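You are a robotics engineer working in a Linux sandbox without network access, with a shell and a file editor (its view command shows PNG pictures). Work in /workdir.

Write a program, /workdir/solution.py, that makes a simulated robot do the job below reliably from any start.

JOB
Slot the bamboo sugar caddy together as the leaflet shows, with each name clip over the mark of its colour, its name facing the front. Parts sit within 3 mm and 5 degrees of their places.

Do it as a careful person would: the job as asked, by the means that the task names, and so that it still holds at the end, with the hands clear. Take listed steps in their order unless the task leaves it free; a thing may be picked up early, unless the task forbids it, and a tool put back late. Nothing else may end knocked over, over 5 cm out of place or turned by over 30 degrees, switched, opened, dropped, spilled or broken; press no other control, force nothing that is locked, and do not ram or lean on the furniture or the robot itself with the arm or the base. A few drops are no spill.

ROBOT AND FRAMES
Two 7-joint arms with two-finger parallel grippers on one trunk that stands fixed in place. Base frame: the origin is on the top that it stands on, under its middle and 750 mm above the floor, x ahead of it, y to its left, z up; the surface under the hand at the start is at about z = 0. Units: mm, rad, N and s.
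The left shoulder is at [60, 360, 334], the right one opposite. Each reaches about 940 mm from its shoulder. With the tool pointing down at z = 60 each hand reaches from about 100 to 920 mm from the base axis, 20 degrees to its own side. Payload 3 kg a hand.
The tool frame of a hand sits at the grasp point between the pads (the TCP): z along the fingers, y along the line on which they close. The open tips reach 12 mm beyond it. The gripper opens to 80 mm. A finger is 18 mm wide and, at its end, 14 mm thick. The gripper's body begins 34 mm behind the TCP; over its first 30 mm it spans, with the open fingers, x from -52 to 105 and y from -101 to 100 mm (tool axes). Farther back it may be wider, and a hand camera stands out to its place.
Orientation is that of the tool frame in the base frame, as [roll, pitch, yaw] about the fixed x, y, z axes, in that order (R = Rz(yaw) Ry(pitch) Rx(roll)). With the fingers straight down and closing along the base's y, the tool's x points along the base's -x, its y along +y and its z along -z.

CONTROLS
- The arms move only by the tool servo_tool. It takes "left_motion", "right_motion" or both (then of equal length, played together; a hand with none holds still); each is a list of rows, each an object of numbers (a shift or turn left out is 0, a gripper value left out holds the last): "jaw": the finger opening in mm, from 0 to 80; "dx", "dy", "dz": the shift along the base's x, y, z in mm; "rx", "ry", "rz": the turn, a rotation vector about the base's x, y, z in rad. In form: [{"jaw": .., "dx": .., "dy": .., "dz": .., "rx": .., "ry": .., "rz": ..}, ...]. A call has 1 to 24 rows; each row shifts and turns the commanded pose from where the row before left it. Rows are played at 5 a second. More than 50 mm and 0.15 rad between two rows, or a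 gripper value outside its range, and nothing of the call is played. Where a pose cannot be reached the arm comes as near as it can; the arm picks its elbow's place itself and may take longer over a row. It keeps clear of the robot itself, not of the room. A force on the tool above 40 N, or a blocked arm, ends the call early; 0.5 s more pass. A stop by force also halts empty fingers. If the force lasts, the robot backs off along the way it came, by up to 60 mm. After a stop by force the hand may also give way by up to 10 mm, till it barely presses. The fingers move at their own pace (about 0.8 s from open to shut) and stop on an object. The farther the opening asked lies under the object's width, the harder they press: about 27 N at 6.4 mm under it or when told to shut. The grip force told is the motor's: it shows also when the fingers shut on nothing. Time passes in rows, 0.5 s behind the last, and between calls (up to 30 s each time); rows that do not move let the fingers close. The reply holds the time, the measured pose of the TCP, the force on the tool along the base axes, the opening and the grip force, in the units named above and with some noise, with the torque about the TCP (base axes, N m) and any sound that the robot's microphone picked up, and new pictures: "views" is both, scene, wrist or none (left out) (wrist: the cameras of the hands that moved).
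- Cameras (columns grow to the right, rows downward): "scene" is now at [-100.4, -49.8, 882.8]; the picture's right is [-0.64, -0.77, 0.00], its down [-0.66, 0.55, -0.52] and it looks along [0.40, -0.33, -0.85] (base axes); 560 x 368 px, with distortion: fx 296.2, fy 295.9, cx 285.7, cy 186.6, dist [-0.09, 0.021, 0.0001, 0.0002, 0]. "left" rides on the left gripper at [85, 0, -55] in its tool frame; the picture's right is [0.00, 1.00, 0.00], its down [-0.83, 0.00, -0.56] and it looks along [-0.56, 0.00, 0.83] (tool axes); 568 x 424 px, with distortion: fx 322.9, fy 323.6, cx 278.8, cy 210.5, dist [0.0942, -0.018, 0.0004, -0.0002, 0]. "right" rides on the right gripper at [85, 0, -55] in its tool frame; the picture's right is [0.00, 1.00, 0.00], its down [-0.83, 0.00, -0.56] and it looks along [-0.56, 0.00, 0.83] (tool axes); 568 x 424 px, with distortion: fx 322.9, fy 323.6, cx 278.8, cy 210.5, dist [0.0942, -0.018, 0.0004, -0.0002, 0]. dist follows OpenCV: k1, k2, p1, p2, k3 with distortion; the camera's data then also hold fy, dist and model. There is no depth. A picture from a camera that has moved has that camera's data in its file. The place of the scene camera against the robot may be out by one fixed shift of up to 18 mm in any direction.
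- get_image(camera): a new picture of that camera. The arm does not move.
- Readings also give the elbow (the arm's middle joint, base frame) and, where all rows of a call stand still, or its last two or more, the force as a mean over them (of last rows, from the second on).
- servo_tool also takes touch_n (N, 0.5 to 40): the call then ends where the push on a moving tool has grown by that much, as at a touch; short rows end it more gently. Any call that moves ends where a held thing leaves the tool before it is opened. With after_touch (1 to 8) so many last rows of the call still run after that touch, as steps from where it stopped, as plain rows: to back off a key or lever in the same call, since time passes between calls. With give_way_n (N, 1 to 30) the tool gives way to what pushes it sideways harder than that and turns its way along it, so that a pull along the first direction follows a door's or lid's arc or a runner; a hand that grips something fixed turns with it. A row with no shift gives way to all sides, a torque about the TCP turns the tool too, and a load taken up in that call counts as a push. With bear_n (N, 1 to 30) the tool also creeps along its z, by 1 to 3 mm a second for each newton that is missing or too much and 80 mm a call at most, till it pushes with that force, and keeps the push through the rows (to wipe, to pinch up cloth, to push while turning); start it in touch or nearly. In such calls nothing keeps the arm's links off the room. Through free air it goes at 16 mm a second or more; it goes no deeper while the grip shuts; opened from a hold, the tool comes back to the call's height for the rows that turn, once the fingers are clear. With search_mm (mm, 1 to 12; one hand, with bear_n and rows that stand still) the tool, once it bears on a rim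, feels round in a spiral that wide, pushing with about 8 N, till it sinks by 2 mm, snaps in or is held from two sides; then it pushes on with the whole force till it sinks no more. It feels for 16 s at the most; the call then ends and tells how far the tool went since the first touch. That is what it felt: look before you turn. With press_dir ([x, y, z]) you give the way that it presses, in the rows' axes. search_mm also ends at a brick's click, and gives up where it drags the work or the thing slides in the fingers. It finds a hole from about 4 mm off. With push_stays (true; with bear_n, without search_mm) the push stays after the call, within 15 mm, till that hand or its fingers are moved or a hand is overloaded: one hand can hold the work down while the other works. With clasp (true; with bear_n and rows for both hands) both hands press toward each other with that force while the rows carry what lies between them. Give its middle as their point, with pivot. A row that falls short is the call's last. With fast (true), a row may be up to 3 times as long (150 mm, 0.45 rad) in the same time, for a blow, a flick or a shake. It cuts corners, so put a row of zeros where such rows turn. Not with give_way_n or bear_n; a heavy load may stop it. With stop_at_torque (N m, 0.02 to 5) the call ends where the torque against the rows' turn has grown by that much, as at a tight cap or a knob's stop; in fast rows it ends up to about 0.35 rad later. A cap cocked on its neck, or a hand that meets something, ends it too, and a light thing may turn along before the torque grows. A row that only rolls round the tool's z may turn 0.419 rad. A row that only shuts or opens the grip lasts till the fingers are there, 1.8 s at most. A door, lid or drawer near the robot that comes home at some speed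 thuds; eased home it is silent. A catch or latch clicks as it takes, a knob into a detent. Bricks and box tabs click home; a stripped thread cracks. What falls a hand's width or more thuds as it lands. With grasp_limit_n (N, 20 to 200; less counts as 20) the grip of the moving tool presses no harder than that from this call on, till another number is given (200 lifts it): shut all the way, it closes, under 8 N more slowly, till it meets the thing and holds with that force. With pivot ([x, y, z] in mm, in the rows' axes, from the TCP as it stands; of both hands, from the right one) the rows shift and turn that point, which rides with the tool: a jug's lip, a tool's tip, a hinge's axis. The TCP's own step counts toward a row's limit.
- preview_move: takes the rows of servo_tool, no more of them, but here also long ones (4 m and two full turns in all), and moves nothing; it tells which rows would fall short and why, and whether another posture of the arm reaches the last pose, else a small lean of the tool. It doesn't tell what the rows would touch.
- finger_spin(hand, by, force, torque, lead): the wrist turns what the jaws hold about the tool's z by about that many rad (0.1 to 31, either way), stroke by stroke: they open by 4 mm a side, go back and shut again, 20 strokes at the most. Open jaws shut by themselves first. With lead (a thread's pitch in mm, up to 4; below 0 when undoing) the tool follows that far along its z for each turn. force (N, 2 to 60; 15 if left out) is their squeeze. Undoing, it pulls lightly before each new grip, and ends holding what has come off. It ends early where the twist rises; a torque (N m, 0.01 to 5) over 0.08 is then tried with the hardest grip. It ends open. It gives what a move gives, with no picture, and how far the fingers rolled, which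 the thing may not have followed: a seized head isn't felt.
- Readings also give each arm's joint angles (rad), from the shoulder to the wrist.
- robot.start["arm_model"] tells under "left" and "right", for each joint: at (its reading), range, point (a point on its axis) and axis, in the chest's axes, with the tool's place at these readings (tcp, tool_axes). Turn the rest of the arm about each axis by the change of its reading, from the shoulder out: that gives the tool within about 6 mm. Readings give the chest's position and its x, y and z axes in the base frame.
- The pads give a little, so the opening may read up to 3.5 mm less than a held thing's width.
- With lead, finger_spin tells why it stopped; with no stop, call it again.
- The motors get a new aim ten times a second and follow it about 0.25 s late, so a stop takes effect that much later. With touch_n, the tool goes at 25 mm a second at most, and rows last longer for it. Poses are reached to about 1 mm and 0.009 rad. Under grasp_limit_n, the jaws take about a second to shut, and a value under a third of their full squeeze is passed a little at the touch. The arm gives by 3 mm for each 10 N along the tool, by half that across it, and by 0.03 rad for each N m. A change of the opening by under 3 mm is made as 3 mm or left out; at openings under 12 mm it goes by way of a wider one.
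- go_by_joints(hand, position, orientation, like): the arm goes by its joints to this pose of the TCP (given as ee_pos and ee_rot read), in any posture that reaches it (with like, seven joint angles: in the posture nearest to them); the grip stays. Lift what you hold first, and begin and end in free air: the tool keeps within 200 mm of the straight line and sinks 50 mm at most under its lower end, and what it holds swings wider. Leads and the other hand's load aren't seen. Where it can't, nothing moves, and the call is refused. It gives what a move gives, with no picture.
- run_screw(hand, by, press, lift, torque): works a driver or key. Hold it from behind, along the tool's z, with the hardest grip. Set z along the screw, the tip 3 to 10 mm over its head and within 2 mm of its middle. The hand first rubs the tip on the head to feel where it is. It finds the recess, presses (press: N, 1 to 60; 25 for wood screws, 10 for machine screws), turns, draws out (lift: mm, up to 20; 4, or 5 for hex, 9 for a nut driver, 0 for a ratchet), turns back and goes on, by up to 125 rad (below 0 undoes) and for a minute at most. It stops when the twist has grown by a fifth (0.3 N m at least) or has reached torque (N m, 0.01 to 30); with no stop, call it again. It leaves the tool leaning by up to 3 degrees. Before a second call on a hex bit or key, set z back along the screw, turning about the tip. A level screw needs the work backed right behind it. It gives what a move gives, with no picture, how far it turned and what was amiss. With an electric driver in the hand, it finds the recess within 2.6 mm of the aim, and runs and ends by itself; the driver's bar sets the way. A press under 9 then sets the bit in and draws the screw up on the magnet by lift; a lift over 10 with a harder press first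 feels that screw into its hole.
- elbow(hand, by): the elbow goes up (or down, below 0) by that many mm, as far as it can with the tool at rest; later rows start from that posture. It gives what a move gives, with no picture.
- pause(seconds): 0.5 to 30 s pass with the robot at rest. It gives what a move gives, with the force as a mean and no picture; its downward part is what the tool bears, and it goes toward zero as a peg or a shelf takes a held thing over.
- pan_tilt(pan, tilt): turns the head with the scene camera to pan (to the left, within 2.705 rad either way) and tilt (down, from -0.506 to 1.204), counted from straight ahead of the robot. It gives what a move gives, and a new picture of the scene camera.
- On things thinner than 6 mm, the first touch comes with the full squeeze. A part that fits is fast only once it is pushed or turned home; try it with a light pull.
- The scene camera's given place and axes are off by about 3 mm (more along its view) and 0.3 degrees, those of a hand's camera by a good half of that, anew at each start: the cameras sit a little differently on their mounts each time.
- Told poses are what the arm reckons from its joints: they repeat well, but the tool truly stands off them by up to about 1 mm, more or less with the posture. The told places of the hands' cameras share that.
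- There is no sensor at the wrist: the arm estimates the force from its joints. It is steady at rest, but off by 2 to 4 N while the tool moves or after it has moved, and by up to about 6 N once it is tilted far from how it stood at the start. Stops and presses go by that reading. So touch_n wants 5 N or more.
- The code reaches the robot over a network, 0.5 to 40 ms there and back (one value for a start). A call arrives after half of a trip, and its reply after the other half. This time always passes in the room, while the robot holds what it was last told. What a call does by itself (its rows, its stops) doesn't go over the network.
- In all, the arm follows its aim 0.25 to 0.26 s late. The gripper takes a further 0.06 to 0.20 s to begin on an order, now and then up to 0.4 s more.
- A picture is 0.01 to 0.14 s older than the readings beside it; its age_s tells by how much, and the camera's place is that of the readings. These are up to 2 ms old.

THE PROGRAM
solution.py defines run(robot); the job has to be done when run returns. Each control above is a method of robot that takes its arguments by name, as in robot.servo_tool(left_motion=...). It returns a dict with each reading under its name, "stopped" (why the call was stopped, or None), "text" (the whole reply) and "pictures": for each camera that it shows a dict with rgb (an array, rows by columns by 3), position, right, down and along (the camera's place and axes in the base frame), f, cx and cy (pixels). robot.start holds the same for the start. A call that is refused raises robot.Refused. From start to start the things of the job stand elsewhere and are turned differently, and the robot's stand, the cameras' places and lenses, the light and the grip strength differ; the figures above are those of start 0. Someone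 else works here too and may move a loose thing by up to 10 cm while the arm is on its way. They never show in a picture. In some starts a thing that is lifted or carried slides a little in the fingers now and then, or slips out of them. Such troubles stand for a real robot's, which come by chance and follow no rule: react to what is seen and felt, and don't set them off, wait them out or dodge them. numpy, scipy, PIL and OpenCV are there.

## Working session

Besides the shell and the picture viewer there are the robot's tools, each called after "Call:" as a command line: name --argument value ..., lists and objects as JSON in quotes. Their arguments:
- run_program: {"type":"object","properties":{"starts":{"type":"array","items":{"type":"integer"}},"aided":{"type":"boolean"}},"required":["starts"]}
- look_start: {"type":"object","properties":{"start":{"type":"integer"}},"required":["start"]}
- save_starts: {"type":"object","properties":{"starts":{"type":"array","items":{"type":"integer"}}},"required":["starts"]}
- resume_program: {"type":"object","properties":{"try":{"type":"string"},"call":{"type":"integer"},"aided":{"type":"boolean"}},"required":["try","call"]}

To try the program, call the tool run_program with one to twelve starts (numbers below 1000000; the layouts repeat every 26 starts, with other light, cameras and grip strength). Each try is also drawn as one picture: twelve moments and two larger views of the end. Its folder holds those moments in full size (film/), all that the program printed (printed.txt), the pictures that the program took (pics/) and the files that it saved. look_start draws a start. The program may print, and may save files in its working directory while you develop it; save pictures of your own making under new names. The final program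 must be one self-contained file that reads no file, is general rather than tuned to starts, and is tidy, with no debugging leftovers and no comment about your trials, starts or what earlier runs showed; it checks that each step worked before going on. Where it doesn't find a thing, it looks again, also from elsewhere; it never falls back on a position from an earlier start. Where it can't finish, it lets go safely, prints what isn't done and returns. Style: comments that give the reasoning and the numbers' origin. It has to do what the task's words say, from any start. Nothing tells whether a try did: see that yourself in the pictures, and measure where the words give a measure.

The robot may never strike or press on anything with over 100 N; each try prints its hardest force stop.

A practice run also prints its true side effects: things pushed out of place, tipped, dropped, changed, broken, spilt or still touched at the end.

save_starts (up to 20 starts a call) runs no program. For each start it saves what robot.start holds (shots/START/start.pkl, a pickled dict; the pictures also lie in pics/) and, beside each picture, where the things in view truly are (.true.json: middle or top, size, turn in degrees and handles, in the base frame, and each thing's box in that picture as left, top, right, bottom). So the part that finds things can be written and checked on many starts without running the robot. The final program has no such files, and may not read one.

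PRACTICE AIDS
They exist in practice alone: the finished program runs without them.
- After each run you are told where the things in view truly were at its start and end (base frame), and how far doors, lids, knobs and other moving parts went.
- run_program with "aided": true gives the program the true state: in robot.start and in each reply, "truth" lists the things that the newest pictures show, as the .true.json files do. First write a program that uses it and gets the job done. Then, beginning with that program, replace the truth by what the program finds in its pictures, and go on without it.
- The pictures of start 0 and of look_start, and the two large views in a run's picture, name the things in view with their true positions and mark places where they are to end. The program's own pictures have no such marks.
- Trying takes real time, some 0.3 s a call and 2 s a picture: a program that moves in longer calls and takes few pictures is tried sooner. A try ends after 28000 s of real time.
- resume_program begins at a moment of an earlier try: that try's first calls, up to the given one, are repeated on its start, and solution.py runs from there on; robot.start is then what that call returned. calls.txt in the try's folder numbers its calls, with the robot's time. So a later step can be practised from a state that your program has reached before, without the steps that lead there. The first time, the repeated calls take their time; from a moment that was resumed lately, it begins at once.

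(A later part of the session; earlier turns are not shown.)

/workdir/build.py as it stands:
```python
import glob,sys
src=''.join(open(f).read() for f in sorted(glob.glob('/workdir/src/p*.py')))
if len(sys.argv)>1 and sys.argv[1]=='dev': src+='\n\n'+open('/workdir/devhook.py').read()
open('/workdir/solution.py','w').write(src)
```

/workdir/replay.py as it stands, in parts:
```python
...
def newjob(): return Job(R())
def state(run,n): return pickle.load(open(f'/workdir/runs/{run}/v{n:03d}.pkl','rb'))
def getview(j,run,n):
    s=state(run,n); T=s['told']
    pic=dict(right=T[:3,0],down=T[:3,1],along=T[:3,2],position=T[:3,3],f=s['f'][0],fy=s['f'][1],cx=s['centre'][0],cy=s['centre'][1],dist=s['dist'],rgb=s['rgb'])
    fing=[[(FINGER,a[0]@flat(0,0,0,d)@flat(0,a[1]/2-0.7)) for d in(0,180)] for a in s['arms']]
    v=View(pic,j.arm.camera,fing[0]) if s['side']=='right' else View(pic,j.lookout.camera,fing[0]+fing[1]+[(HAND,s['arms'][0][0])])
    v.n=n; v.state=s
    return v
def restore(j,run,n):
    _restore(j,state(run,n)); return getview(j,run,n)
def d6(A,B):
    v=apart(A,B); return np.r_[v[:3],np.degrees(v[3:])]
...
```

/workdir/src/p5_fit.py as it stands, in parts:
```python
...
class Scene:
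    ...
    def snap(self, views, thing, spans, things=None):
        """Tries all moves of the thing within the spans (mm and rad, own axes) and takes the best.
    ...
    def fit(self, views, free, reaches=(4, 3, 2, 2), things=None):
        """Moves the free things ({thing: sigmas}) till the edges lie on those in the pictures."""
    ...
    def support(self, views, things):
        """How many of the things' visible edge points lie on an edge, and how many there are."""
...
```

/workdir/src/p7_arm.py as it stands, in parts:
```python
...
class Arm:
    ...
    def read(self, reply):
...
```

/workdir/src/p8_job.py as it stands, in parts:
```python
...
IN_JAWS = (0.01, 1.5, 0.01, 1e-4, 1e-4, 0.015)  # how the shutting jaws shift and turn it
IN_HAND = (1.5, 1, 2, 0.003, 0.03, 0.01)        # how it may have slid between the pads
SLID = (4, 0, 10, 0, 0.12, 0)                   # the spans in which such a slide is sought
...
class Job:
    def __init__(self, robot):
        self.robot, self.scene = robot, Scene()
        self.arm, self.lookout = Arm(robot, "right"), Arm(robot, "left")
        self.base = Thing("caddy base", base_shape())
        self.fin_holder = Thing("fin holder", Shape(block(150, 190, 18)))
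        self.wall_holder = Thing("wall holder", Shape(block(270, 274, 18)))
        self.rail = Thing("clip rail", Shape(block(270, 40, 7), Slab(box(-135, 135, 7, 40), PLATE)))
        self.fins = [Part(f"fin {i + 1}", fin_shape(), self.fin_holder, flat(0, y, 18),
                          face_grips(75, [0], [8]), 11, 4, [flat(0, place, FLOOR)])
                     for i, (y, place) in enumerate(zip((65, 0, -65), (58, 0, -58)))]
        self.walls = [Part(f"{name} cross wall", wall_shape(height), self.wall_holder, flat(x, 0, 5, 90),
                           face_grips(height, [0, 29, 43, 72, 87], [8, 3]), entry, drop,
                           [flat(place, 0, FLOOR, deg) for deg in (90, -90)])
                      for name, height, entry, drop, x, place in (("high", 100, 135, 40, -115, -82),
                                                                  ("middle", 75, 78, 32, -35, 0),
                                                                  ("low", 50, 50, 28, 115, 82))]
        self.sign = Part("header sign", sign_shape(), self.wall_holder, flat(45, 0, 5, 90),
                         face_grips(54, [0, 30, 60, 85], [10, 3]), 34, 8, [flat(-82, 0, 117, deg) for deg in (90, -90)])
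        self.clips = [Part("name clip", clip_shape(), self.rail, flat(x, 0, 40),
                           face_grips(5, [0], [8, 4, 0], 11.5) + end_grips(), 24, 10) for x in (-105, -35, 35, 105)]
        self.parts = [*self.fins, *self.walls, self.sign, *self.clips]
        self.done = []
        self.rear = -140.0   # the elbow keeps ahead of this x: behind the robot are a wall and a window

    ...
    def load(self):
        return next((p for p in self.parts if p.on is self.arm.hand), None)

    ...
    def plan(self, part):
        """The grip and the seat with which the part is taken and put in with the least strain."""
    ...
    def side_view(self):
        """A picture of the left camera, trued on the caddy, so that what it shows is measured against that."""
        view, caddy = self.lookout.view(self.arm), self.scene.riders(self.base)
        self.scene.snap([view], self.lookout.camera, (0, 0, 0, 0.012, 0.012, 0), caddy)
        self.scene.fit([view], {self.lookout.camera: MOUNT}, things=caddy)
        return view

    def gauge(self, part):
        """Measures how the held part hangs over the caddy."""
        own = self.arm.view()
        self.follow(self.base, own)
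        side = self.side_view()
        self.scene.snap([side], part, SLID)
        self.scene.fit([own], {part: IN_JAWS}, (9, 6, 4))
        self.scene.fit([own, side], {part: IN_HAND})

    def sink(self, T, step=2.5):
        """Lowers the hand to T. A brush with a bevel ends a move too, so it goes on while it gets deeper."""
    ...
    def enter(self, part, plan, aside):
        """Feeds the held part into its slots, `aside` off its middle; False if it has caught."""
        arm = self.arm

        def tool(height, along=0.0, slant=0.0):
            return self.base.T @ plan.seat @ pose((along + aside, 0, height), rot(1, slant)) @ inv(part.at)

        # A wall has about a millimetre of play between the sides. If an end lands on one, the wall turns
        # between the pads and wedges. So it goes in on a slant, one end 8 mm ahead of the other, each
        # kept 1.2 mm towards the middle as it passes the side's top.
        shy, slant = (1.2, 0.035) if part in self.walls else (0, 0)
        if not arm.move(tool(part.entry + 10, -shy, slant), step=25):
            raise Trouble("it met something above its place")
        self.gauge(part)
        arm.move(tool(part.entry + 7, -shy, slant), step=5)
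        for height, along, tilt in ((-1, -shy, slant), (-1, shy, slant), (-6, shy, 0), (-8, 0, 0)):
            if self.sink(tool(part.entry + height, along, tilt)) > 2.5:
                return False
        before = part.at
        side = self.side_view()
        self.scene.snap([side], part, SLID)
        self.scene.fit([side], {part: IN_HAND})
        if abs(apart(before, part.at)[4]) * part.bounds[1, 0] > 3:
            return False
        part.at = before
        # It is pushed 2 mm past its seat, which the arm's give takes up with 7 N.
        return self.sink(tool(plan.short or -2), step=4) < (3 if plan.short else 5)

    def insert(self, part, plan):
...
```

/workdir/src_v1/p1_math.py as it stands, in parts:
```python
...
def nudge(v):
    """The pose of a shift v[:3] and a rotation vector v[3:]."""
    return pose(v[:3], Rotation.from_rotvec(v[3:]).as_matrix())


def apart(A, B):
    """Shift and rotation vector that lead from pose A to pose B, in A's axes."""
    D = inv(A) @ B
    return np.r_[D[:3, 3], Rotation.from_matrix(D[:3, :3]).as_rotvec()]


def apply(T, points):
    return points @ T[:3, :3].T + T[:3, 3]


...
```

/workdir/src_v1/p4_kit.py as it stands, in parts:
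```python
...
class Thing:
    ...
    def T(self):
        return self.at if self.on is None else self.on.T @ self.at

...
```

View /workdir/pics/m.png

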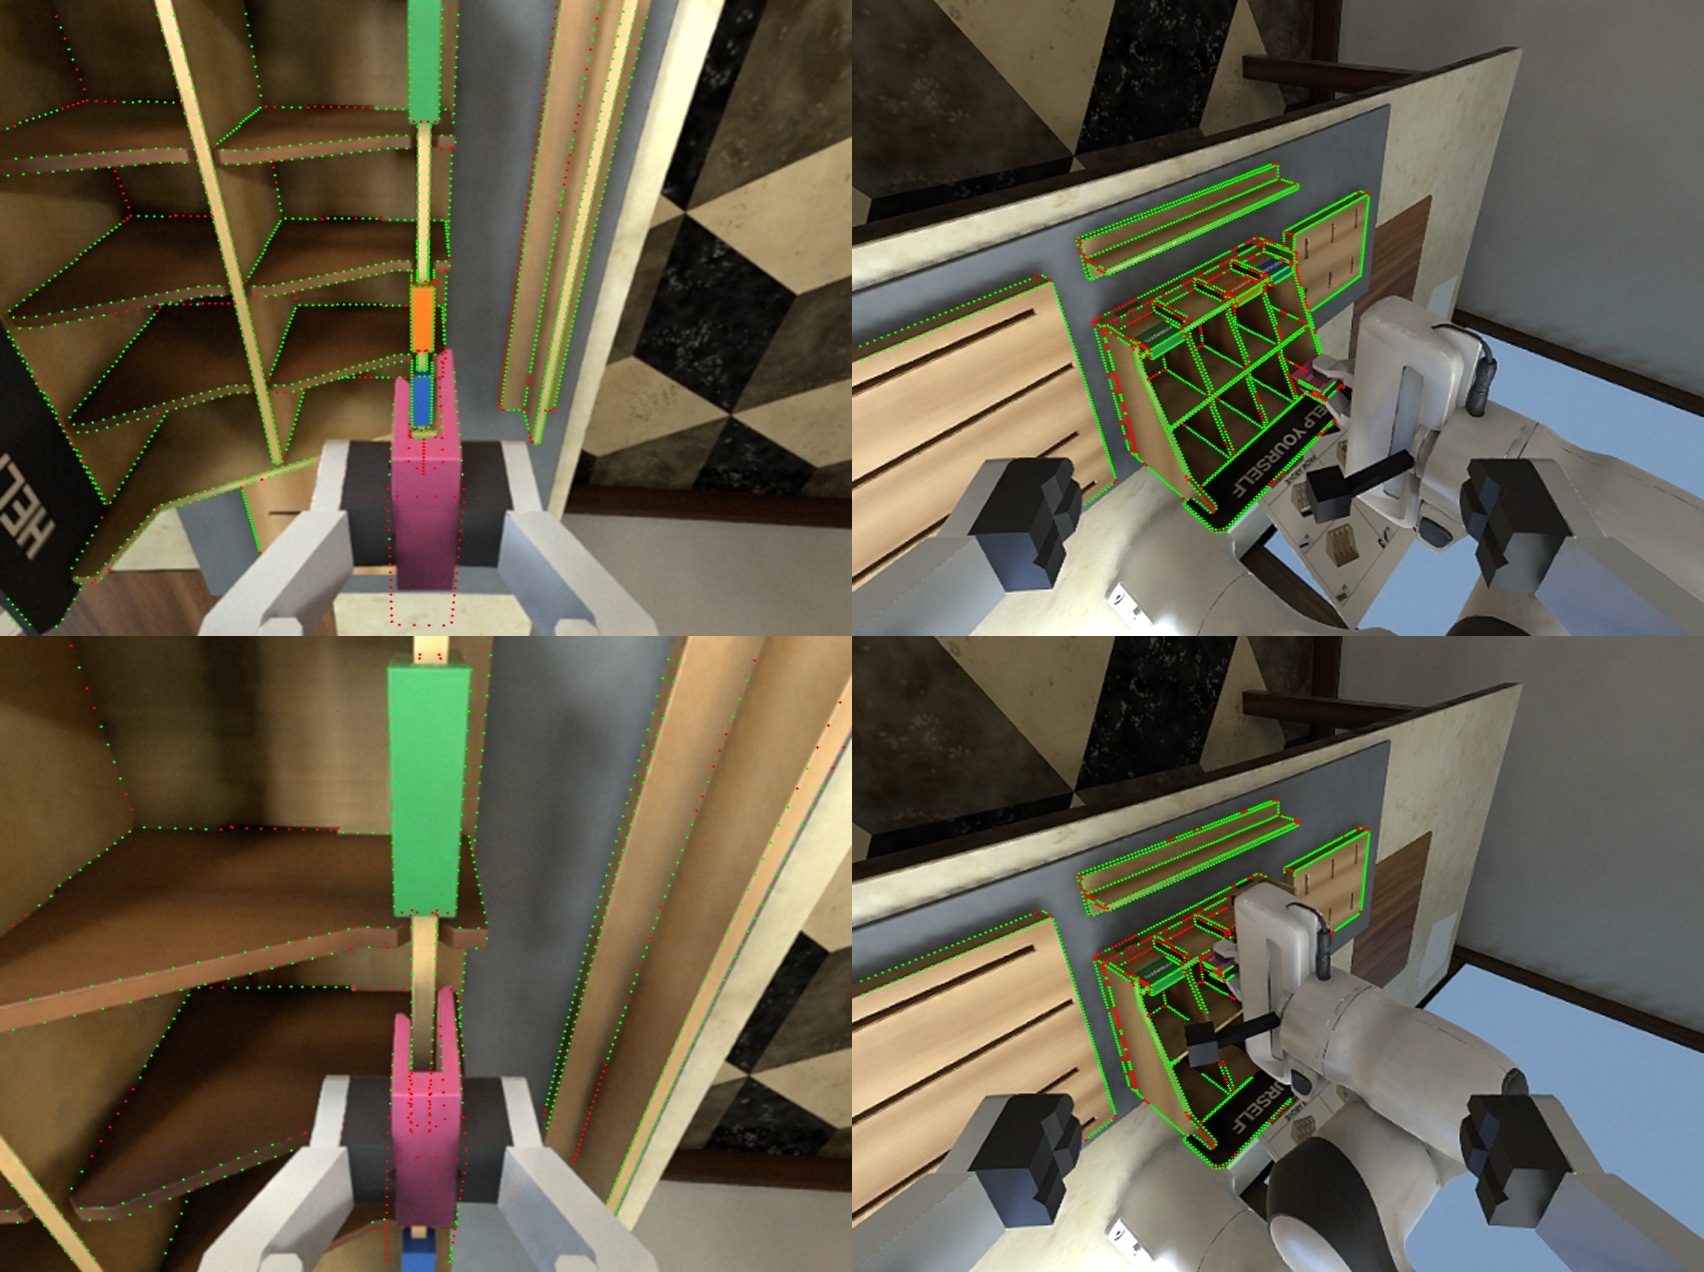

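```bash
cd /workdir && for r in 012_start3 012_start16; do echo "#### $r"; grep -vE "^ view|swing|fit camera|fit caddy|snap caddy|holder|rail|search" runs/$r/log.txt | awk '/== plan name/{exit} {print}' | grep -E "plan|fit |STOP|ENTER|grip" | cut -c1-112 | sed 's/cross wall//; s/   fit/ f/' ; done | head -170
```

```text
#### 012_start3
== plan fin 1 cost 2.5 fuss 1.4 short 0 [0. 0. 67.] lean 24 w 5.0 0.1s
 f fin 1 [-0.7 0.1 -0.1 0. 0. 0. ] 0.82of103 T [-0.1 0.1 0.4] tilt 0/0.0
  grip 0 4.7 F [1. 1.2 1.3]
 f fin 1 [0. 0.4 0. 0. 0. -0.3] 0.79of40 T [-0.1 -0.3 0.4] tilt 0/0.0
 f fin 1 [0. 0.3 0. 0. 0. 0. ] 0.85of40 T [-1.5 0.3 -1.1] tilt 0/-0.1
 f fin 1 [0.2 0. -0.2 0. 0. 0. ] 0.87of40 0.76of214 T [-1.6 0.4 -0.8] tilt 0/-0.1
 f fin 1 [0. 0. 0. 0. 0. 0.1] 0.87of40 T [-1.1 -0.3 1.6] tilt 0/-0.1
 f fin 1 [-0.4 0. 0.6 0. 0. 0. ] 0.89of40 0.71of119 T [-0.7 -0.3 1. ] tilt 0/-0.1
 f fin 1 [-0.2 0.1 0.4 0. 0.3 0.1] 0.63of89 T [-0.7 -0.4 1.4] tilt 0/-0.4
  ENTER True
  grip 15.0 14.8 F [0.3 0.2 1.3]
 f fin 1 [0. 0. 0. 0.1 0. -0.1] 0.74of94 0.68of122 T [-1.1 0.3 0.6] tilt 0/0.0
== plan fin 2 cost 2.2 fuss 1.4 short 0 [0. 0. 67.] lean 24 w 5.0 0.3s
 f fin 2 [-0.8 0. -0.1 0. 0. -0.1] 0.80of101 T [0. -0.1 0.5] tilt 0/0.0
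  grip 0 4.7 F [0.6 1. 2.3]
 f fin 2 [0. -0.2 0. 0. 0. 0.2] 0.79of40 T [0. 0.1 0.5] tilt 0/0.0
 f fin 2 [0. 0.1 0. 0. 0. 0. ] 0.75of42 T [-1. 0.6 -2.5] tilt 0/0.6
 f fin 2 [0. 0. -0.6 0. 0.4 0. ] 0.79of40 0.79of226 T [-1.2 0.6 -1.9] tilt 0/0.1
 f fin 2 [0. -0.1 0. 0. 0. 0. ] 0.90of40 T [-0.7 0.1 -0.1] tilt 0/0.1
 f fin 2 [-0.1 0. 0.1 0. 0. 0. ] 0.89of40 0.74of145 T [-0.7 0.1 -0.2] tilt 0/0.1
 f fin 2 [-0.1 0. -0.1 0. 0. 0. ] 0.73of120 T [-0.8 0.1 -0.7] tilt 0/0.2
  ENTER True
  grip 15.0 14.8 F [0.6 0.3 1.5]
 f fin 2 [0.1 0.1 0.2 0.1 0. -0.1] 0.73of91 0.72of171 T [-1.1 0.4 0. ] tilt 0/-0.0
== plan fin 3 cost 1.8 fuss 1.4 short 0 [0. 0. 67.] lean 24 w 5.0 0.3s
 f fin 3 [-0.6 -0.1 -0.1 -0.1 0. 0. ] 0.79of103 T [-0.9 -0.1 0.5] tilt 0/0.0
  grip 0 4.7 F [0.1 2. 1.2]
 f fin 3 [0. -0.3 0. 0. 0. 0. ] 0.71of40 T [-0.9 0.2 0.5] tilt 0/0.0
 f fin 3 [0. -0.1 0. 0. 0. -0.2] 0.82of40 T [-0.7 0. -1. ] tilt 0/0.8
 f fin 3 [-0.4 0. 0. 0. 0.3 0. ] 0.83of40 0.80of231 T [-0.5 0. -1.1] tilt 0/0.5
 f fin 3 [0. 0.1 0. 0. 0. 0.1] 0.82of40 T [-2.2 0.2 -0.1] tilt 0/0.2
 f fin 3 [-0.5 0. -0.1 0. -0.1 0. ] 0.83of40 0.64of162 T [-1.6 0.2 0.1] tilt 0/0.3
 f fin 3 [0.1 0.1 -0.1 0. 0. 0. ] 0.64of128 T [-1.4 0.1 -0.8] tilt 0/0.3
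  ENTER True
  grip 15.0 14.8 F [0.3 0.2 1. ]
 f fin 3 [0.3 0.1 -0.2 0.1 -0.1 -0.2] 0.67of95 0.68of192 T [-1.2 0.3 0. ] tilt 0/0.1
== plan high  cost 21.1 fuss 9.7 short 30 [43. 0. 97.] lean 32 w 5.0 5.5s
 f high  [0. 0. -0.1 0. 0. 0. ] 0.81of82 T [-1.2 0.1 -0.2] tilt 0/0.0
  grip 0 4.7 F [0.5 -1.9 1.5]
 f high  [0. -0.8 0. 0. 0. -0.1] 0.90of44 T [-1.2 0.9 -0.2] tilt 0/0.0
 f high  [0. 0.9 0. 0. 0. -0.3] 0.87of48 T [0.6 0. -0.3] tilt 0/0.1
 f high  [0.3 -0.1 0.1 -0.1 -0.2 0. ] 0.87of46 0.72of325 T [0.5 0. -0.4] tilt 0/0.3
 f high  [0. -0.1 0. 0. 0. 0.1] 0.77of44 T [-0.2 0. 0.2] tilt 3/-2.3
 f high  [-0.1 0. 0.4 0. 0. 0. ] 0.77of46 0.70of328 T [-0.1 0. -0.2] tilt 3/-2.3
 f high  [0.6 -0.2 0. 0. -0.2 -0.1] 0.71of329 T [-0.3 0.4 0.1] tilt 1/-0.1
  ENTER True
  grip 15.0 14.8 F [0.9 1.1 1.5]
 f high  [0.4 0. -0.2 -0.1 -0.1 -0.1] 0.96of97 0.60of183 T [0.7 0.2 0.4] tilt 0/0.1
== plan middle  cost 9.7 fuss 3.5 short 16 [29. 0. 67.] lean 24 w 5.0 4.5s
 f middle  [-0.1 -0.3 -0.1 -0.2 0. 0. ] 0.84of84 T [-0.4 -0.1 0.3] tilt 0/0.0
  grip 0 4.7 F [-0.4 -0.2 1.7]
 f middle  [0. -0.7 0. 0. 0. 0. ] 0.88of48 T [-0.4 0.6 0.3] tilt 0/0.0
 f middle  [0. 0.2 0. 0. 0. -0.2] 0.96of46 T [-1.2 0.7 0.1] tilt 0/0.0
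 f middle  [-0.1 0. 0.5 0. -0.3 0. ] 0.95of46 0.71of270 T [-0.9 0.7 -0.4] tilt 0/0.3
 f middle  [0. 0.3 0. 0. 0. 0.1] 0.95of46 T [0.2 0.2 -0.2] tilt 2/-1.8
 f middle  [0.2 0. -0.2 0. 0.1 0. ] 0.95of48 0.78of251 T [-0.1 0.2 -0.1] tilt 2/-2.0
 f middle  [-0.3 0.2 0.2 0. -0.1 0.1] 0.77of247 T [0.6 0.3 -0.2] tilt 0/0.1
  ENTER True
  grip 15.0 14.8 F [-0.1 -0.3 1.2]
 f middle  [-0.4 0.1 0. 0. 0. 0.1] 0.96of86 0.79of187 T [0.2 0.2 1. ] tilt 0/0.0
== plan low  cost 2.3 fuss 0.2 short 28 [0. 0. 42.] lean -8 w 5.0 3.7s
 f low  [0.3 0. -0.4 0. -0.1 0. ] 0.83of97 T [-1.2 -0.2 0.5] tilt 0/0.1
  grip 0 4.7 F [-0.9 -0.6 0.4]
 f low  [0. -0.8 0. 0. 0. -0.1] 0.81of56 T [-1.2 0.5 0.5] tilt 0/0.1
 f low  [0. 0. 0. 0. 0. 0.] 0.78of54 T [1.1 1.2 -0.3] tilt 0/-0.1
 f low  [-0.1 0. 0. 0. -0.2 0. ] 0.80of54 0.73of177 T [1.3 1.1 -0.3] tilt 0/0.1
 f low  [0. 0.2 0. 0. 0. -0.1] 0.87of54 T [0. 1. -0.1] tilt 2/-1.9
 f low  [0. 0. -0.1 0. 0.2 0. ] 0.87of54 0.85of138 T [-0.1 1. 0. ] tilt 2/-2.0
 f low  [0.1 0.1 -0.1 0. 0. 0.1] 0.82of134 T [-0.4 0.9 -0.1] tilt 0/-0.3
  ENTER True
  grip 15.0 14.8 F [0.1 2.6 0.5]
 f low  [0.4 0.1 -0.2 0. 0. 0.1] 0.95of95 0.73of163 T [0.3 0.5 0.3] tilt 0/0.0
== plan header sign cost 19.7 fuss 8.3 short 0 [30. 0. 51.] lean 32 w 5.0 3.4s
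 f header sign [0. 0. 0.3 0. 0. 0.1] 0.78of82 T [-0.9 -0.4 -1.4] tilt 0/0.0
  grip 0 4.3 F [0.5 -1.1 0.8]
 f header sign [0. -0.1 0. 0. 0. 0. ] 0.63of44 T [-0.9 -0.2 -1.4] tilt 0/0.0
 f header sign [0. 0.3 0. 0. 0. -0.3] 0.90of46 T [-0.7 0.4 -1.1] tilt 0/0.1
 f header sign [-0.2 0. -0.2 0. -0.2 0. ] 0.88of45 0.86of201 T [-0.4 0.4 -1. ] tilt 0/0.2
 f header sign [0. 0. 0. 0. 0. 0.1] 0.93of45 T [-0.9 0.5 -1. ] tilt 0/0.1
 f header sign [-0.5 0. -0.3 0. -0.1 0. ] 0.91of44 0.84of198 T [-0.3 0.5 -0.8] tilt 0/0.1
 f header sign [0.1 -0.1 -0.3 0. 0.1 0. ] 0.81of191 T [-0.8 0.7 0.1] tilt 0/0.0
   STOP touch call 239
  ENTER True
  grip 15.0 15.5 F [-0.5 1.7 0.7]
 f header sign [0.1 0.5 0. 0.1 0. 0. ] 0.89of78 0.81of226 T [-0.2 0.1 0.6] tilt 0/0.0
#### 012_start16
== plan fin 1 cost 0.8 fuss 0.6 short 0 [0. 0. 67.] lean 16 w 5.0 0.1s
 f fin 1 [0.1 0. -0.2 0. 0. -0.1] 0.86of105 T [-0.1 -0.3 0.7] tilt 0/0.0
  grip 0 4.8 F [-0.7 1.6 0.4]
 f fin 1 [0. 0. 0. 0. 0. 0.1] 0.79of44 T [-0.1 -0.3 0.7] tilt 0/0.0
 f fin 1 [0. 0. 0. 0. 0. 0.] 0.83of42 T [0.6 -0.5 -0.9] tilt 0/-0.1
 f fin 1 [0.1 0. 0.1 0. -0.3 0. ] 0.91of42 0.71of223 T [0.7 -0.5 -1. ] tilt 0/0.2
 f fin 1 [0. 0. 0. 0. 0. -0.1] 0.77of46 T [-1. -0.1 1.4] tilt 0/0.2
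 f fin 1 [-0.5 0. 0.6 0. 0.4 0. ] 0.83of43 0.70of132 T [-0.8 -0.1 0.8] tilt 0/-0.2
 f fin 1 [0. 0.1 0. 0. 0. 0. ] 0.63of104 T [-0.7 -0.5 1.7] tilt 0/-0.2
  ENTER True
  grip 15.0 15.0 F [-0.8 1.7 0.1]
 f fin 1 [0.3 -0.1 0.3 0. 0. -0.1] 0.80of104 0.65of118 T [0.3 -0.4 1. ] tilt 0/0.0
== plan fin 2 cost 0.4 fuss 0.2 short 0 [0. 0. 67.] lean 8 w 5.0 0.1s
 f fin 2 [-0.1 -0.1 -0.1 -0.1 -0.1 0. ] 0.85of106 T [0.3 -0.3 0.6] tilt 0/0.1
  grip 0 4.8 F [1.2 0.7 1.9]
 f fin 2 [0. -0.2 0. 0. 0. 0.1] 0.79of41 T [0.3 -0.1 0.6] tilt 0/0.1
 f fin 2 [0. -0.2 0. 0. 0. 0. ] 0.62of43 T [-0.1 -0.3 -0.4] tilt 0/0.1
 f fin 2 [0.1 -0.1 0.1 0. 0. -0.1] 0.59of43 0.76of231 T [-0.2 -0.2 -0.5] tilt 0/0.0
 f fin 2 [0. 0.5 0. 0. 0. 0.1] 0.77of49 T [0.1 -0.4 -0.1] tilt 0/0.0
 f fin 2 [0. 0. 0.1 0. 0. 0. ] 0.73of51 0.72of146 T [0. -0.4 -0.2] tilt 0/-0.0
 f fin 2 [-0.2 0. 0. 0. 0.1 0. ] 0.73of125 T [-0.8 0. -0.1] tilt 0/-0.0
  ENTER True
  grip 15.0 15.0 F [0.2 0.5 1.8]
 f fin 2 [-0.2 -0.1 -0.1 0. 0.1 0. ] 0.76of102 0.71of162 T [0. 0.4 0. ] tilt 0/-0.1
== plan fin 3 cost 0.1 fuss 0.0 short 0 [0. 0. 67.] lean 0 w 5.0 0.1s
 f fin 3 [0.1 -0.1 0. 0. 0. 0. ] 0.83of84 T [-0.5 -0.2 0.7] tilt 0/0.0
  grip 0 4.8 F [-0.1 -0.4 1.8]
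 f fin 3 [0. 0.5 0. 0. 0. 0. ] 0.73of38 T [-0.5 -0.7 0.7] tilt 0/0.0
 f fin 3 [0. -0.1 0. 0. 0. 0.2] 0.48of32 T [-0.8 0. -1.5] tilt 0/0.0
 f fin 3 [-0.5 0.1 -0.1 0. 0.2 0. ] 0.46of31 0.79of228 T [-0.4 -0.1 -1.4] tilt 0/-0.2
 f fin 3 [0. 0. 0. 0. 0. -0.] 0.62of34 T [0. 0.2 -0.4] tilt 0/0.1
 f fin 3 [0.1 0. -0.4 0. -0.2 0. ] 0.77of35 0.69of150 T [0. 0.2 0. ] tilt 0/0.3
 f fin 3 [-0.1 0.2 0.4 0. 0.4 0. ] 0.74of117 T [0.6 -0.6 -0.4] tilt 0/-0.1
  ENTER True
  grip 15.0 15.0 F [-1.4 0.4 1.3]
 f fin 3 [0.2 -0.1 -0.1 0. 0. -0.2] 0.74of73 0.70of176 T [0.7 0.3 0.2] tilt 0/-0.1
== plan high  cost 7.1 fuss 3.5 short 0 [29. 0. 92.] lean 24 w 5.0 2.0s
 f high  [0. 0. -0.1 0. 0. 0. ] 0.75of78 T [-0.9 -0.5 0.5] tilt 0/0.0
  grip 0 4.8 F [2.3 -1. 0.9]
 f high  [0. 0.3 0. 0. 0. 0. ] 0.87of46 T [-0.8 0.3 0.5] tilt 0/0.0
 f high  [0. 0. 0. 0. 0. 0.] 0.91of48 T [0. -0.3 -1.1] tilt 0/0.1
 f high  [0. -0.1 0.2 0. -0.1 0. ] 0.90of48 0.74of310 T [0. -0.2 -1.3] tilt 0/0.2
 f high  [0. -0.2 0. 0. 0. 0.1] 0.90of48 T [0.1 0.3 -1.3] tilt 2/-1.9
 f high  [-0.1 -0.1 -0.1 -0.1 0.1 0. ] 0.90of48 0.69of323 T [0.1 0.3 -1.1] tilt 2/-2.0
 f high  [0.3 -0.4 -0.1 0. 0.2 -0.2] 0.69of317 T [-0.3 -0.1 -0.8] tilt 0/0.1
  ENTER True
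  grip 15.0 15.0 F [-1.5 0.2 1.9]
 f high  [-0.5 0. -0.2 0. -0.1 0.1] 0.94of74 0.61of163 T [0.2 0.2 -0.3] tilt 0/0.1
== plan middle  cost 1.8 fuss 0.2 short 28 [0. 0. 67.] lean 8 w 5.0 1.4s
 f middle  [-0.1 -0.5 0. -0.5 0. 0. ] 0.81of100 T [-0.6 -0.3 0.7] tilt 0/0.0
  grip 0 4.8 F [1.3 0.2 1.7]
 f middle  [0. -0.2 0. 0. 0. -0.1] 0.74of54 T [-0.6 0. 0.7] tilt 0/0.0
 f middle  [0. -0.3 0. 0. 0. 0.2] 0.85of50 T [0. -0.4 -1.5] tilt 0/0.1
 f middle  [0.3 0. -0.8 0. -0.2 0. ] 0.91of50 0.65of259 T [-0.1 -0.4 -0.8] tilt 0/0.3
 f middle  [0. 0. 0. 0. 0. -0.1] 0.90of50 T [0. -0.1 0.4] tilt 2/-2.3
 f middle  [0.2 -0.1 0.3 0. -0.4 -0.1] 0.90of51 0.69of232 T [0. 0. 0.1] tilt 2/-2.0
 f middle  [-0.2 -0.5 -0.3 0. 0.2 -0.2] 0.76of225 T [0.4 0.1 0.5] tilt 0/-0.4
  ENTER True
  grip 15.0 15.0 F [-0.3 0.5 1.2]
 f middle  [-0.3 -0.2 0. 0. 0. 0. ] 0.96of101 0.85of171 T [0.2 -0.3 0.8] tilt 0/-0.0
== plan low  cost 1.2 fuss 0.0 short 28 [0. 0. 42.] lean 0 w 5.0 1.9s
 f low  [0.1 -0.2 -0.2 -0.2 0. 0. ] 0.80of103 T [0.2 0.8 0.1] tilt 0/0.0
  grip 0 4.8 F [2.6 0.3 1.3]
 f low  [0. 0.4 0. 0. 0. 0.2] 0.80of58 T [0.2 0.3 0.1] tilt 0/0.0
 f low  [0. -0.1 0. 0. 0. -0.1] 0.74of57 T [0.2 0.4 0.4] tilt 0/0.0
 f low  [0.3 0. 0.3 0. -0.1 0. ] 0.77of56 0.75of178 T [0. 0.4 0.1] tilt 0/0.1
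 f low  [0. 0.3 0. 0. 0. 0. ] 0.74of56 T [0. -0.1 0.1] tilt 2/-1.8
 f low  [-0.2 0. -0.2 0. -0.1 0. ] 0.79of56 0.84of143 T [0.3 -0.1 0.3] tilt 2/-1.7
 f low  [-0.3 0.1 0.2 0. -0.1 -0.1] 0.78of142 T [0.7 -0.2 1.1] tilt 0/0.2
  ENTER True
  grip 15.0 15.0 F [-0.4 1.2 1.2]
 f low  [-0.1 -0.1 -0.2 -0.1 0. 0. ] 0.96of97 0.78of171 T [0. 0.2 0.2] tilt 0/0.0
== plan header sign cost 4.9 fuss 1.4 short 0 [0. 0. 44.] lean 24 w 5.0 1.0s
 f header sign [0. 0. -0.1 0. 0. 0. ] 0.75of76 T [-0.2 0.1 0. ] tilt 0/-0.0
  grip 0 4.8 F [-0.2 0.7 1.2]
 f header sign [0. -0.1 0. 0. 0. 0.1] 0.73of48 T [-0.2 0.2 0. ] tilt 0/-0.0
 f header sign [0. -0.8 0. 0. 0. -0.3] 0.69of48 T [1.6 0.2 -2.1] tilt 0/0.3
 f header sign [0.7 0. -0.7 0. 0.1 0. ] 0.68of48 0.81of184 T [0.8 0.2 -1.5] tilt 0/0.2
 f header sign [0. 0.5 0. 0. 0. 0.3] 0.69of48 T [0.2 -0.3 -0.8] tilt 0/-0.5
 f header sign [-0.1 0. 0. 0. -0.2 -0.1] 0.65of48 0.82of181 T [0.4 -0.3 -0.7] tilt 0/-0.3
 f header sign [0. -0.1 -0.3 0. 0.1 0. ] 0.81of171 T [0.3 0.4 -1.1] tilt 0/0.1
   STOP touch call 236
  ENTER True
```

```bash
cd /workdir && python3 - <<'E'
import re
p='src/p8_job.py'; s=open(p).read()
s=s.replace("""        self.scene.snap([side], part, SLID)
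        self.scene.fit([own], {part: IN_JAWS}, (9, 6, 4))
        self.scene.fit([own, side], {part: IN_HAND})
""","""        self.scene.snap([own, side], part, SLID)
        self.scene.fit([own], {part: IN_JAWS}, (9, 6, 4))
        self.scene.fit([own, side], {part: IN_HAND})
""")
s=s.replace("""        before = part.at
        side = self.side_view()
        self.scene.snap([side], part, SLID)
        self.scene.fit([side], {part: IN_HAND})
        if abs(apart(before, part.at)[4]) * part.bounds[1, 0] > 3:
            return False
        part.at = before
""","""        if part not in self.clips:
            before = part.at
            side = self.side_view()
            self.scene.snap([side], part, SLID)
            self.scene.fit([side], {part: IN_HAND})
            if abs(apart(before, part.at)[4]) * part.bounds[1, 0] > 3:
                return False
            part.at = before
""")
open(p,'w').write(s)
E
cat > t_clip.py <<'E'
exec(open('/workdir/replay.py').read())
j=newjob()
def truthd(t,s):
    c=apply(t.T,(t.shape.points.min(0)+t.shape.points.max(0))/2)
    x=min([x for x in s['truth'] if 'clip' in x['name'] and 'rail' not in x['name']],key=lambda x:norm(x['centre']-c))
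    return (x['centre']-c)@t.T[:3,:3], x['tilt']
for n in (79,81,89,91,99,101,109):
    own=restore(j,'012_start16',n); side=getview(j,'012_start16',n+1); part=j.load(); 
    j.lookout.camera.at=state('012_start16',n+2)['arms'][1][2]
    a0=part.at
    for off in [(0,0,0,0,0,0),(0,0,5,0,0,0),(2,0,-6,0,0.05,0),(0,0,8,0,0,0)]:
        part.at=a0@nudge(np.array(off,float))
        j.scene.snap([own,side],part,SLID); d1=d6(a0,part.at)
        j.scene.fit([own],{part:IN_JAWS},(9,6,4)); j.scene.fit([own,side],{part:IN_HAND})
        print(n,off,d1[[0,2,4]],d6(a0,part.at)[[0,2,4]],truthd(part,own.state),[round(h/c,2) for h,c in (j.scene.support([v],[part]) for v in (own,side))])
E
python3 t_clip.py
```

```text
79 (0, 0, 0, 0, 0, 0) [-0.    2.    1.86] [0.12 1.54 1.54] (array([-0.03,  0.35, -2.02]), 0) [np.float64(0.86), np.float64(0.6)]
79 (0, 0, 5, 0, 0, 0) [-0.    2.    1.86] [0.12 1.54 1.54] (array([-0.03,  0.35, -2.02]), 0) [np.float64(0.86), np.float64(0.6)]
79 (2, 0, -6, 0, 0.05, 0) [-0.6   2.14  2.86] [-0.32  1.75  1.34] (array([ 0.39,  0.34, -2.22]), 0) [np.float64(0.84), np.float64(0.61)]
79 (0, 0, 8, 0, 0, 0) [-0.  2. -0.] [-0.07  1.42 -0.24] (array([-0.17,  0.35, -1.89]), 0) [np.float64(0.87), np.float64(0.6)]
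81 (0, 0, 0, 0, 0, 0) [ 0.   -1.   -1.86] [ 0.4  -0.45 -0.96] (array([-0.22,  0.16, -1.46]), 2) [np.float64(0.83), np.float64(0.67)]
81 (0, 0, 5, 0, 0, 0) [ 0.   -1.   -1.86] [ 0.4  -0.45 -0.96] (array([-0.22,  0.16, -1.46]), 2) [np.float64(0.83), np.float64(0.67)]
81 (2, 0, -6, 0, 0.05, 0) [ 0.3   0.09 -0.86] [ 0.4  -0.29 -0.53] (array([-0.14,  0.17, -1.62]), 2) [np.float64(0.84), np.float64(0.66)]
81 (0, 0, 8, 0, 0, 0) [-1.   -1.   -1.86] [-0.   -0.4  -1.75] (array([ 0.04,  0.16, -1.51]), 2) [np.float64(0.81), np.float64(0.67)]
89 (0, 0, 0, 0, 0, 0) [ 1.    1.   -1.86] [ 0.84  0.56 -1.34] (array([-1.31, -0.29, -1.12]), 0) [np.float64(0.82), np.float64(0.65)]
89 (0, 0, 5, 0, 0, 0) [ 1.    1.   -1.86] [ 0.84  0.56 -1.34] (array([-1.31, -0.29, -1.12]), 0) [np.float64(0.82), np.float64(0.65)]
89 (2, 0, -6, 0, 0.05, 0) [ 1.35  1.04 -0.86] [ 0.84  0.56 -1.28] (array([-1.3 , -0.29, -1.12]), 0) [np.float64(0.82), np.float64(0.65)]
89 (0, 0, 8, 0, 0, 0) [ 1.    1.   -1.86] [ 0.84  0.56 -1.34] (array([-1.31, -0.29, -1.12]), 0) [np.float64(0.82), np.float64(0.65)]
91 (0, 0, 0, 0, 0, 0) [0. 0. 0.] [0.16 0.   0.82] (array([-1.51, -0.07, -1.15]), 1) [np.float64(0.78), np.float64(0.64)]
91 (0, 0, 5, 0, 0, 0) [-1. -1.  0.] [-0.39 -0.07 -0.1 ] (array([-1.12, -0.08, -1.05]), 1) [np.float64(0.77), np.float64(0.62)]
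91 (2, 0, -6, 0, 0.05, 0) [0.3  0.09 1.  ] [0.16 0.   0.91] (array([-1.49, -0.07, -1.15]), 1) [np.float64(0.79), np.float64(0.63)]
91 (0, 0, 8, 0, 0, 0) [-1.   -1.   -1.86] [-0.31  0.   -0.3 ] (array([-1.24, -0.06, -1.12]), 1) [np.float64(0.78), np.float64(0.62)]
99 (0, 0, 0, 0, 0, 0) [0. 1. 0.] [-0.24  0.87  0.95] (array([-0.14,  0.09, -1.01]), 0) [np.float64(0.84), np.float64(0.64)]
99 (0, 0, 5, 0, 0, 0) [0. 1. 0.] [-0.24  0.87  0.95] (array([-0.14,  0.09, -1.01]), 0) [np.float64(0.84), np.float64(0.64)]
99 (2, 0, -6, 0, 0.05, 0) [ 1.3   0.04 -0.86] [0.03 0.69 0.79] (array([-0.44,  0.1 , -0.84]), 0) [np.float64(0.83), np.float64(0.62)]
99 (0, 0, 8, 0, 0, 0) [0. 1. 0.] [-0.24  0.87  0.95] (array([-0.14,  0.09, -1.01]), 0) [np.float64(0.84), np.float64(0.64)]
101 (0, 0, 0, 0, 0, 0) [-0.   -1.   -1.86] [-0.93 -0.36 -1.22] (array([ 0.73, -0.02, -0.77]), 1) [np.float64(0.8), np.float64(0.62)]
101 (0, 0, 5, 0, 0, 0) [0. 0. 0.] [-0.82 -0.08 -0.12] (array([ 0.8 , -0.04, -1.02]), 1) [np.float64(0.82), np.float64(0.61)]
101 (2, 0, -6, 0, 0.05, 0) [-0.7   0.14 -0.86] [-0.88 -0.04 -0.1 ] (array([ 0.87, -0.  , -1.06]), 1) [np.float64(0.82), np.float64(0.61)]
101 (0, 0, 8, 0, 0, 0) [0. 0. 0.] [-0.82 -0.08 -0.12] (array([ 0.8 , -0.04, -1.02]), 1) [np.float64(0.82), np.float64(0.61)]
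109 (0, 0, 0, 0, 0, 0) [ 1.  1. -0.] [ 0.57  0.56 -0.92] (array([-1.09,  0.06, -1.37]), 0) [np.float64(0.8), np.float64(0.62)]
109 (0, 0, 5, 0, 0, 0) [ 0.    0.   -1.86] [ 0.51  0.51 -1.  ] (array([-1.05,  0.07, -1.32]), 0) [np.float64(0.8), np.float64(0.62)]
109 (2, 0, -6, 0, 0.05, 0) [ 1.35  1.04 -0.86] [ 0.64  0.6  -0.99] (array([-1.17,  0.04, -1.4 ]), 0) [np.float64(0.8), np.float64(0.62)]
109 (0, 0, 8, 0, 0, 0) [ 0.  1. -0.] [ 0.5   0.51 -0.9 ] (array([-1.01,  0.04, -1.32]), 0) [np.float64(0.8), np.float64(0.62)]
```

```bash
cd /workdir && python3 - <<'E'
p='src/p8_job.py'; s=open(p).read()
s=s.replace("""        return self.sink(tool(plan.short or -2), step=4) < (3 if plan.short else 5)
""","""        depth = plan.short or -2
        return depth + self.sink(tool(depth), step=4) < part.drop + 3
""")
open(p,'w').write(s)
E
python3 build.py dev
```

```text
(no output)
```

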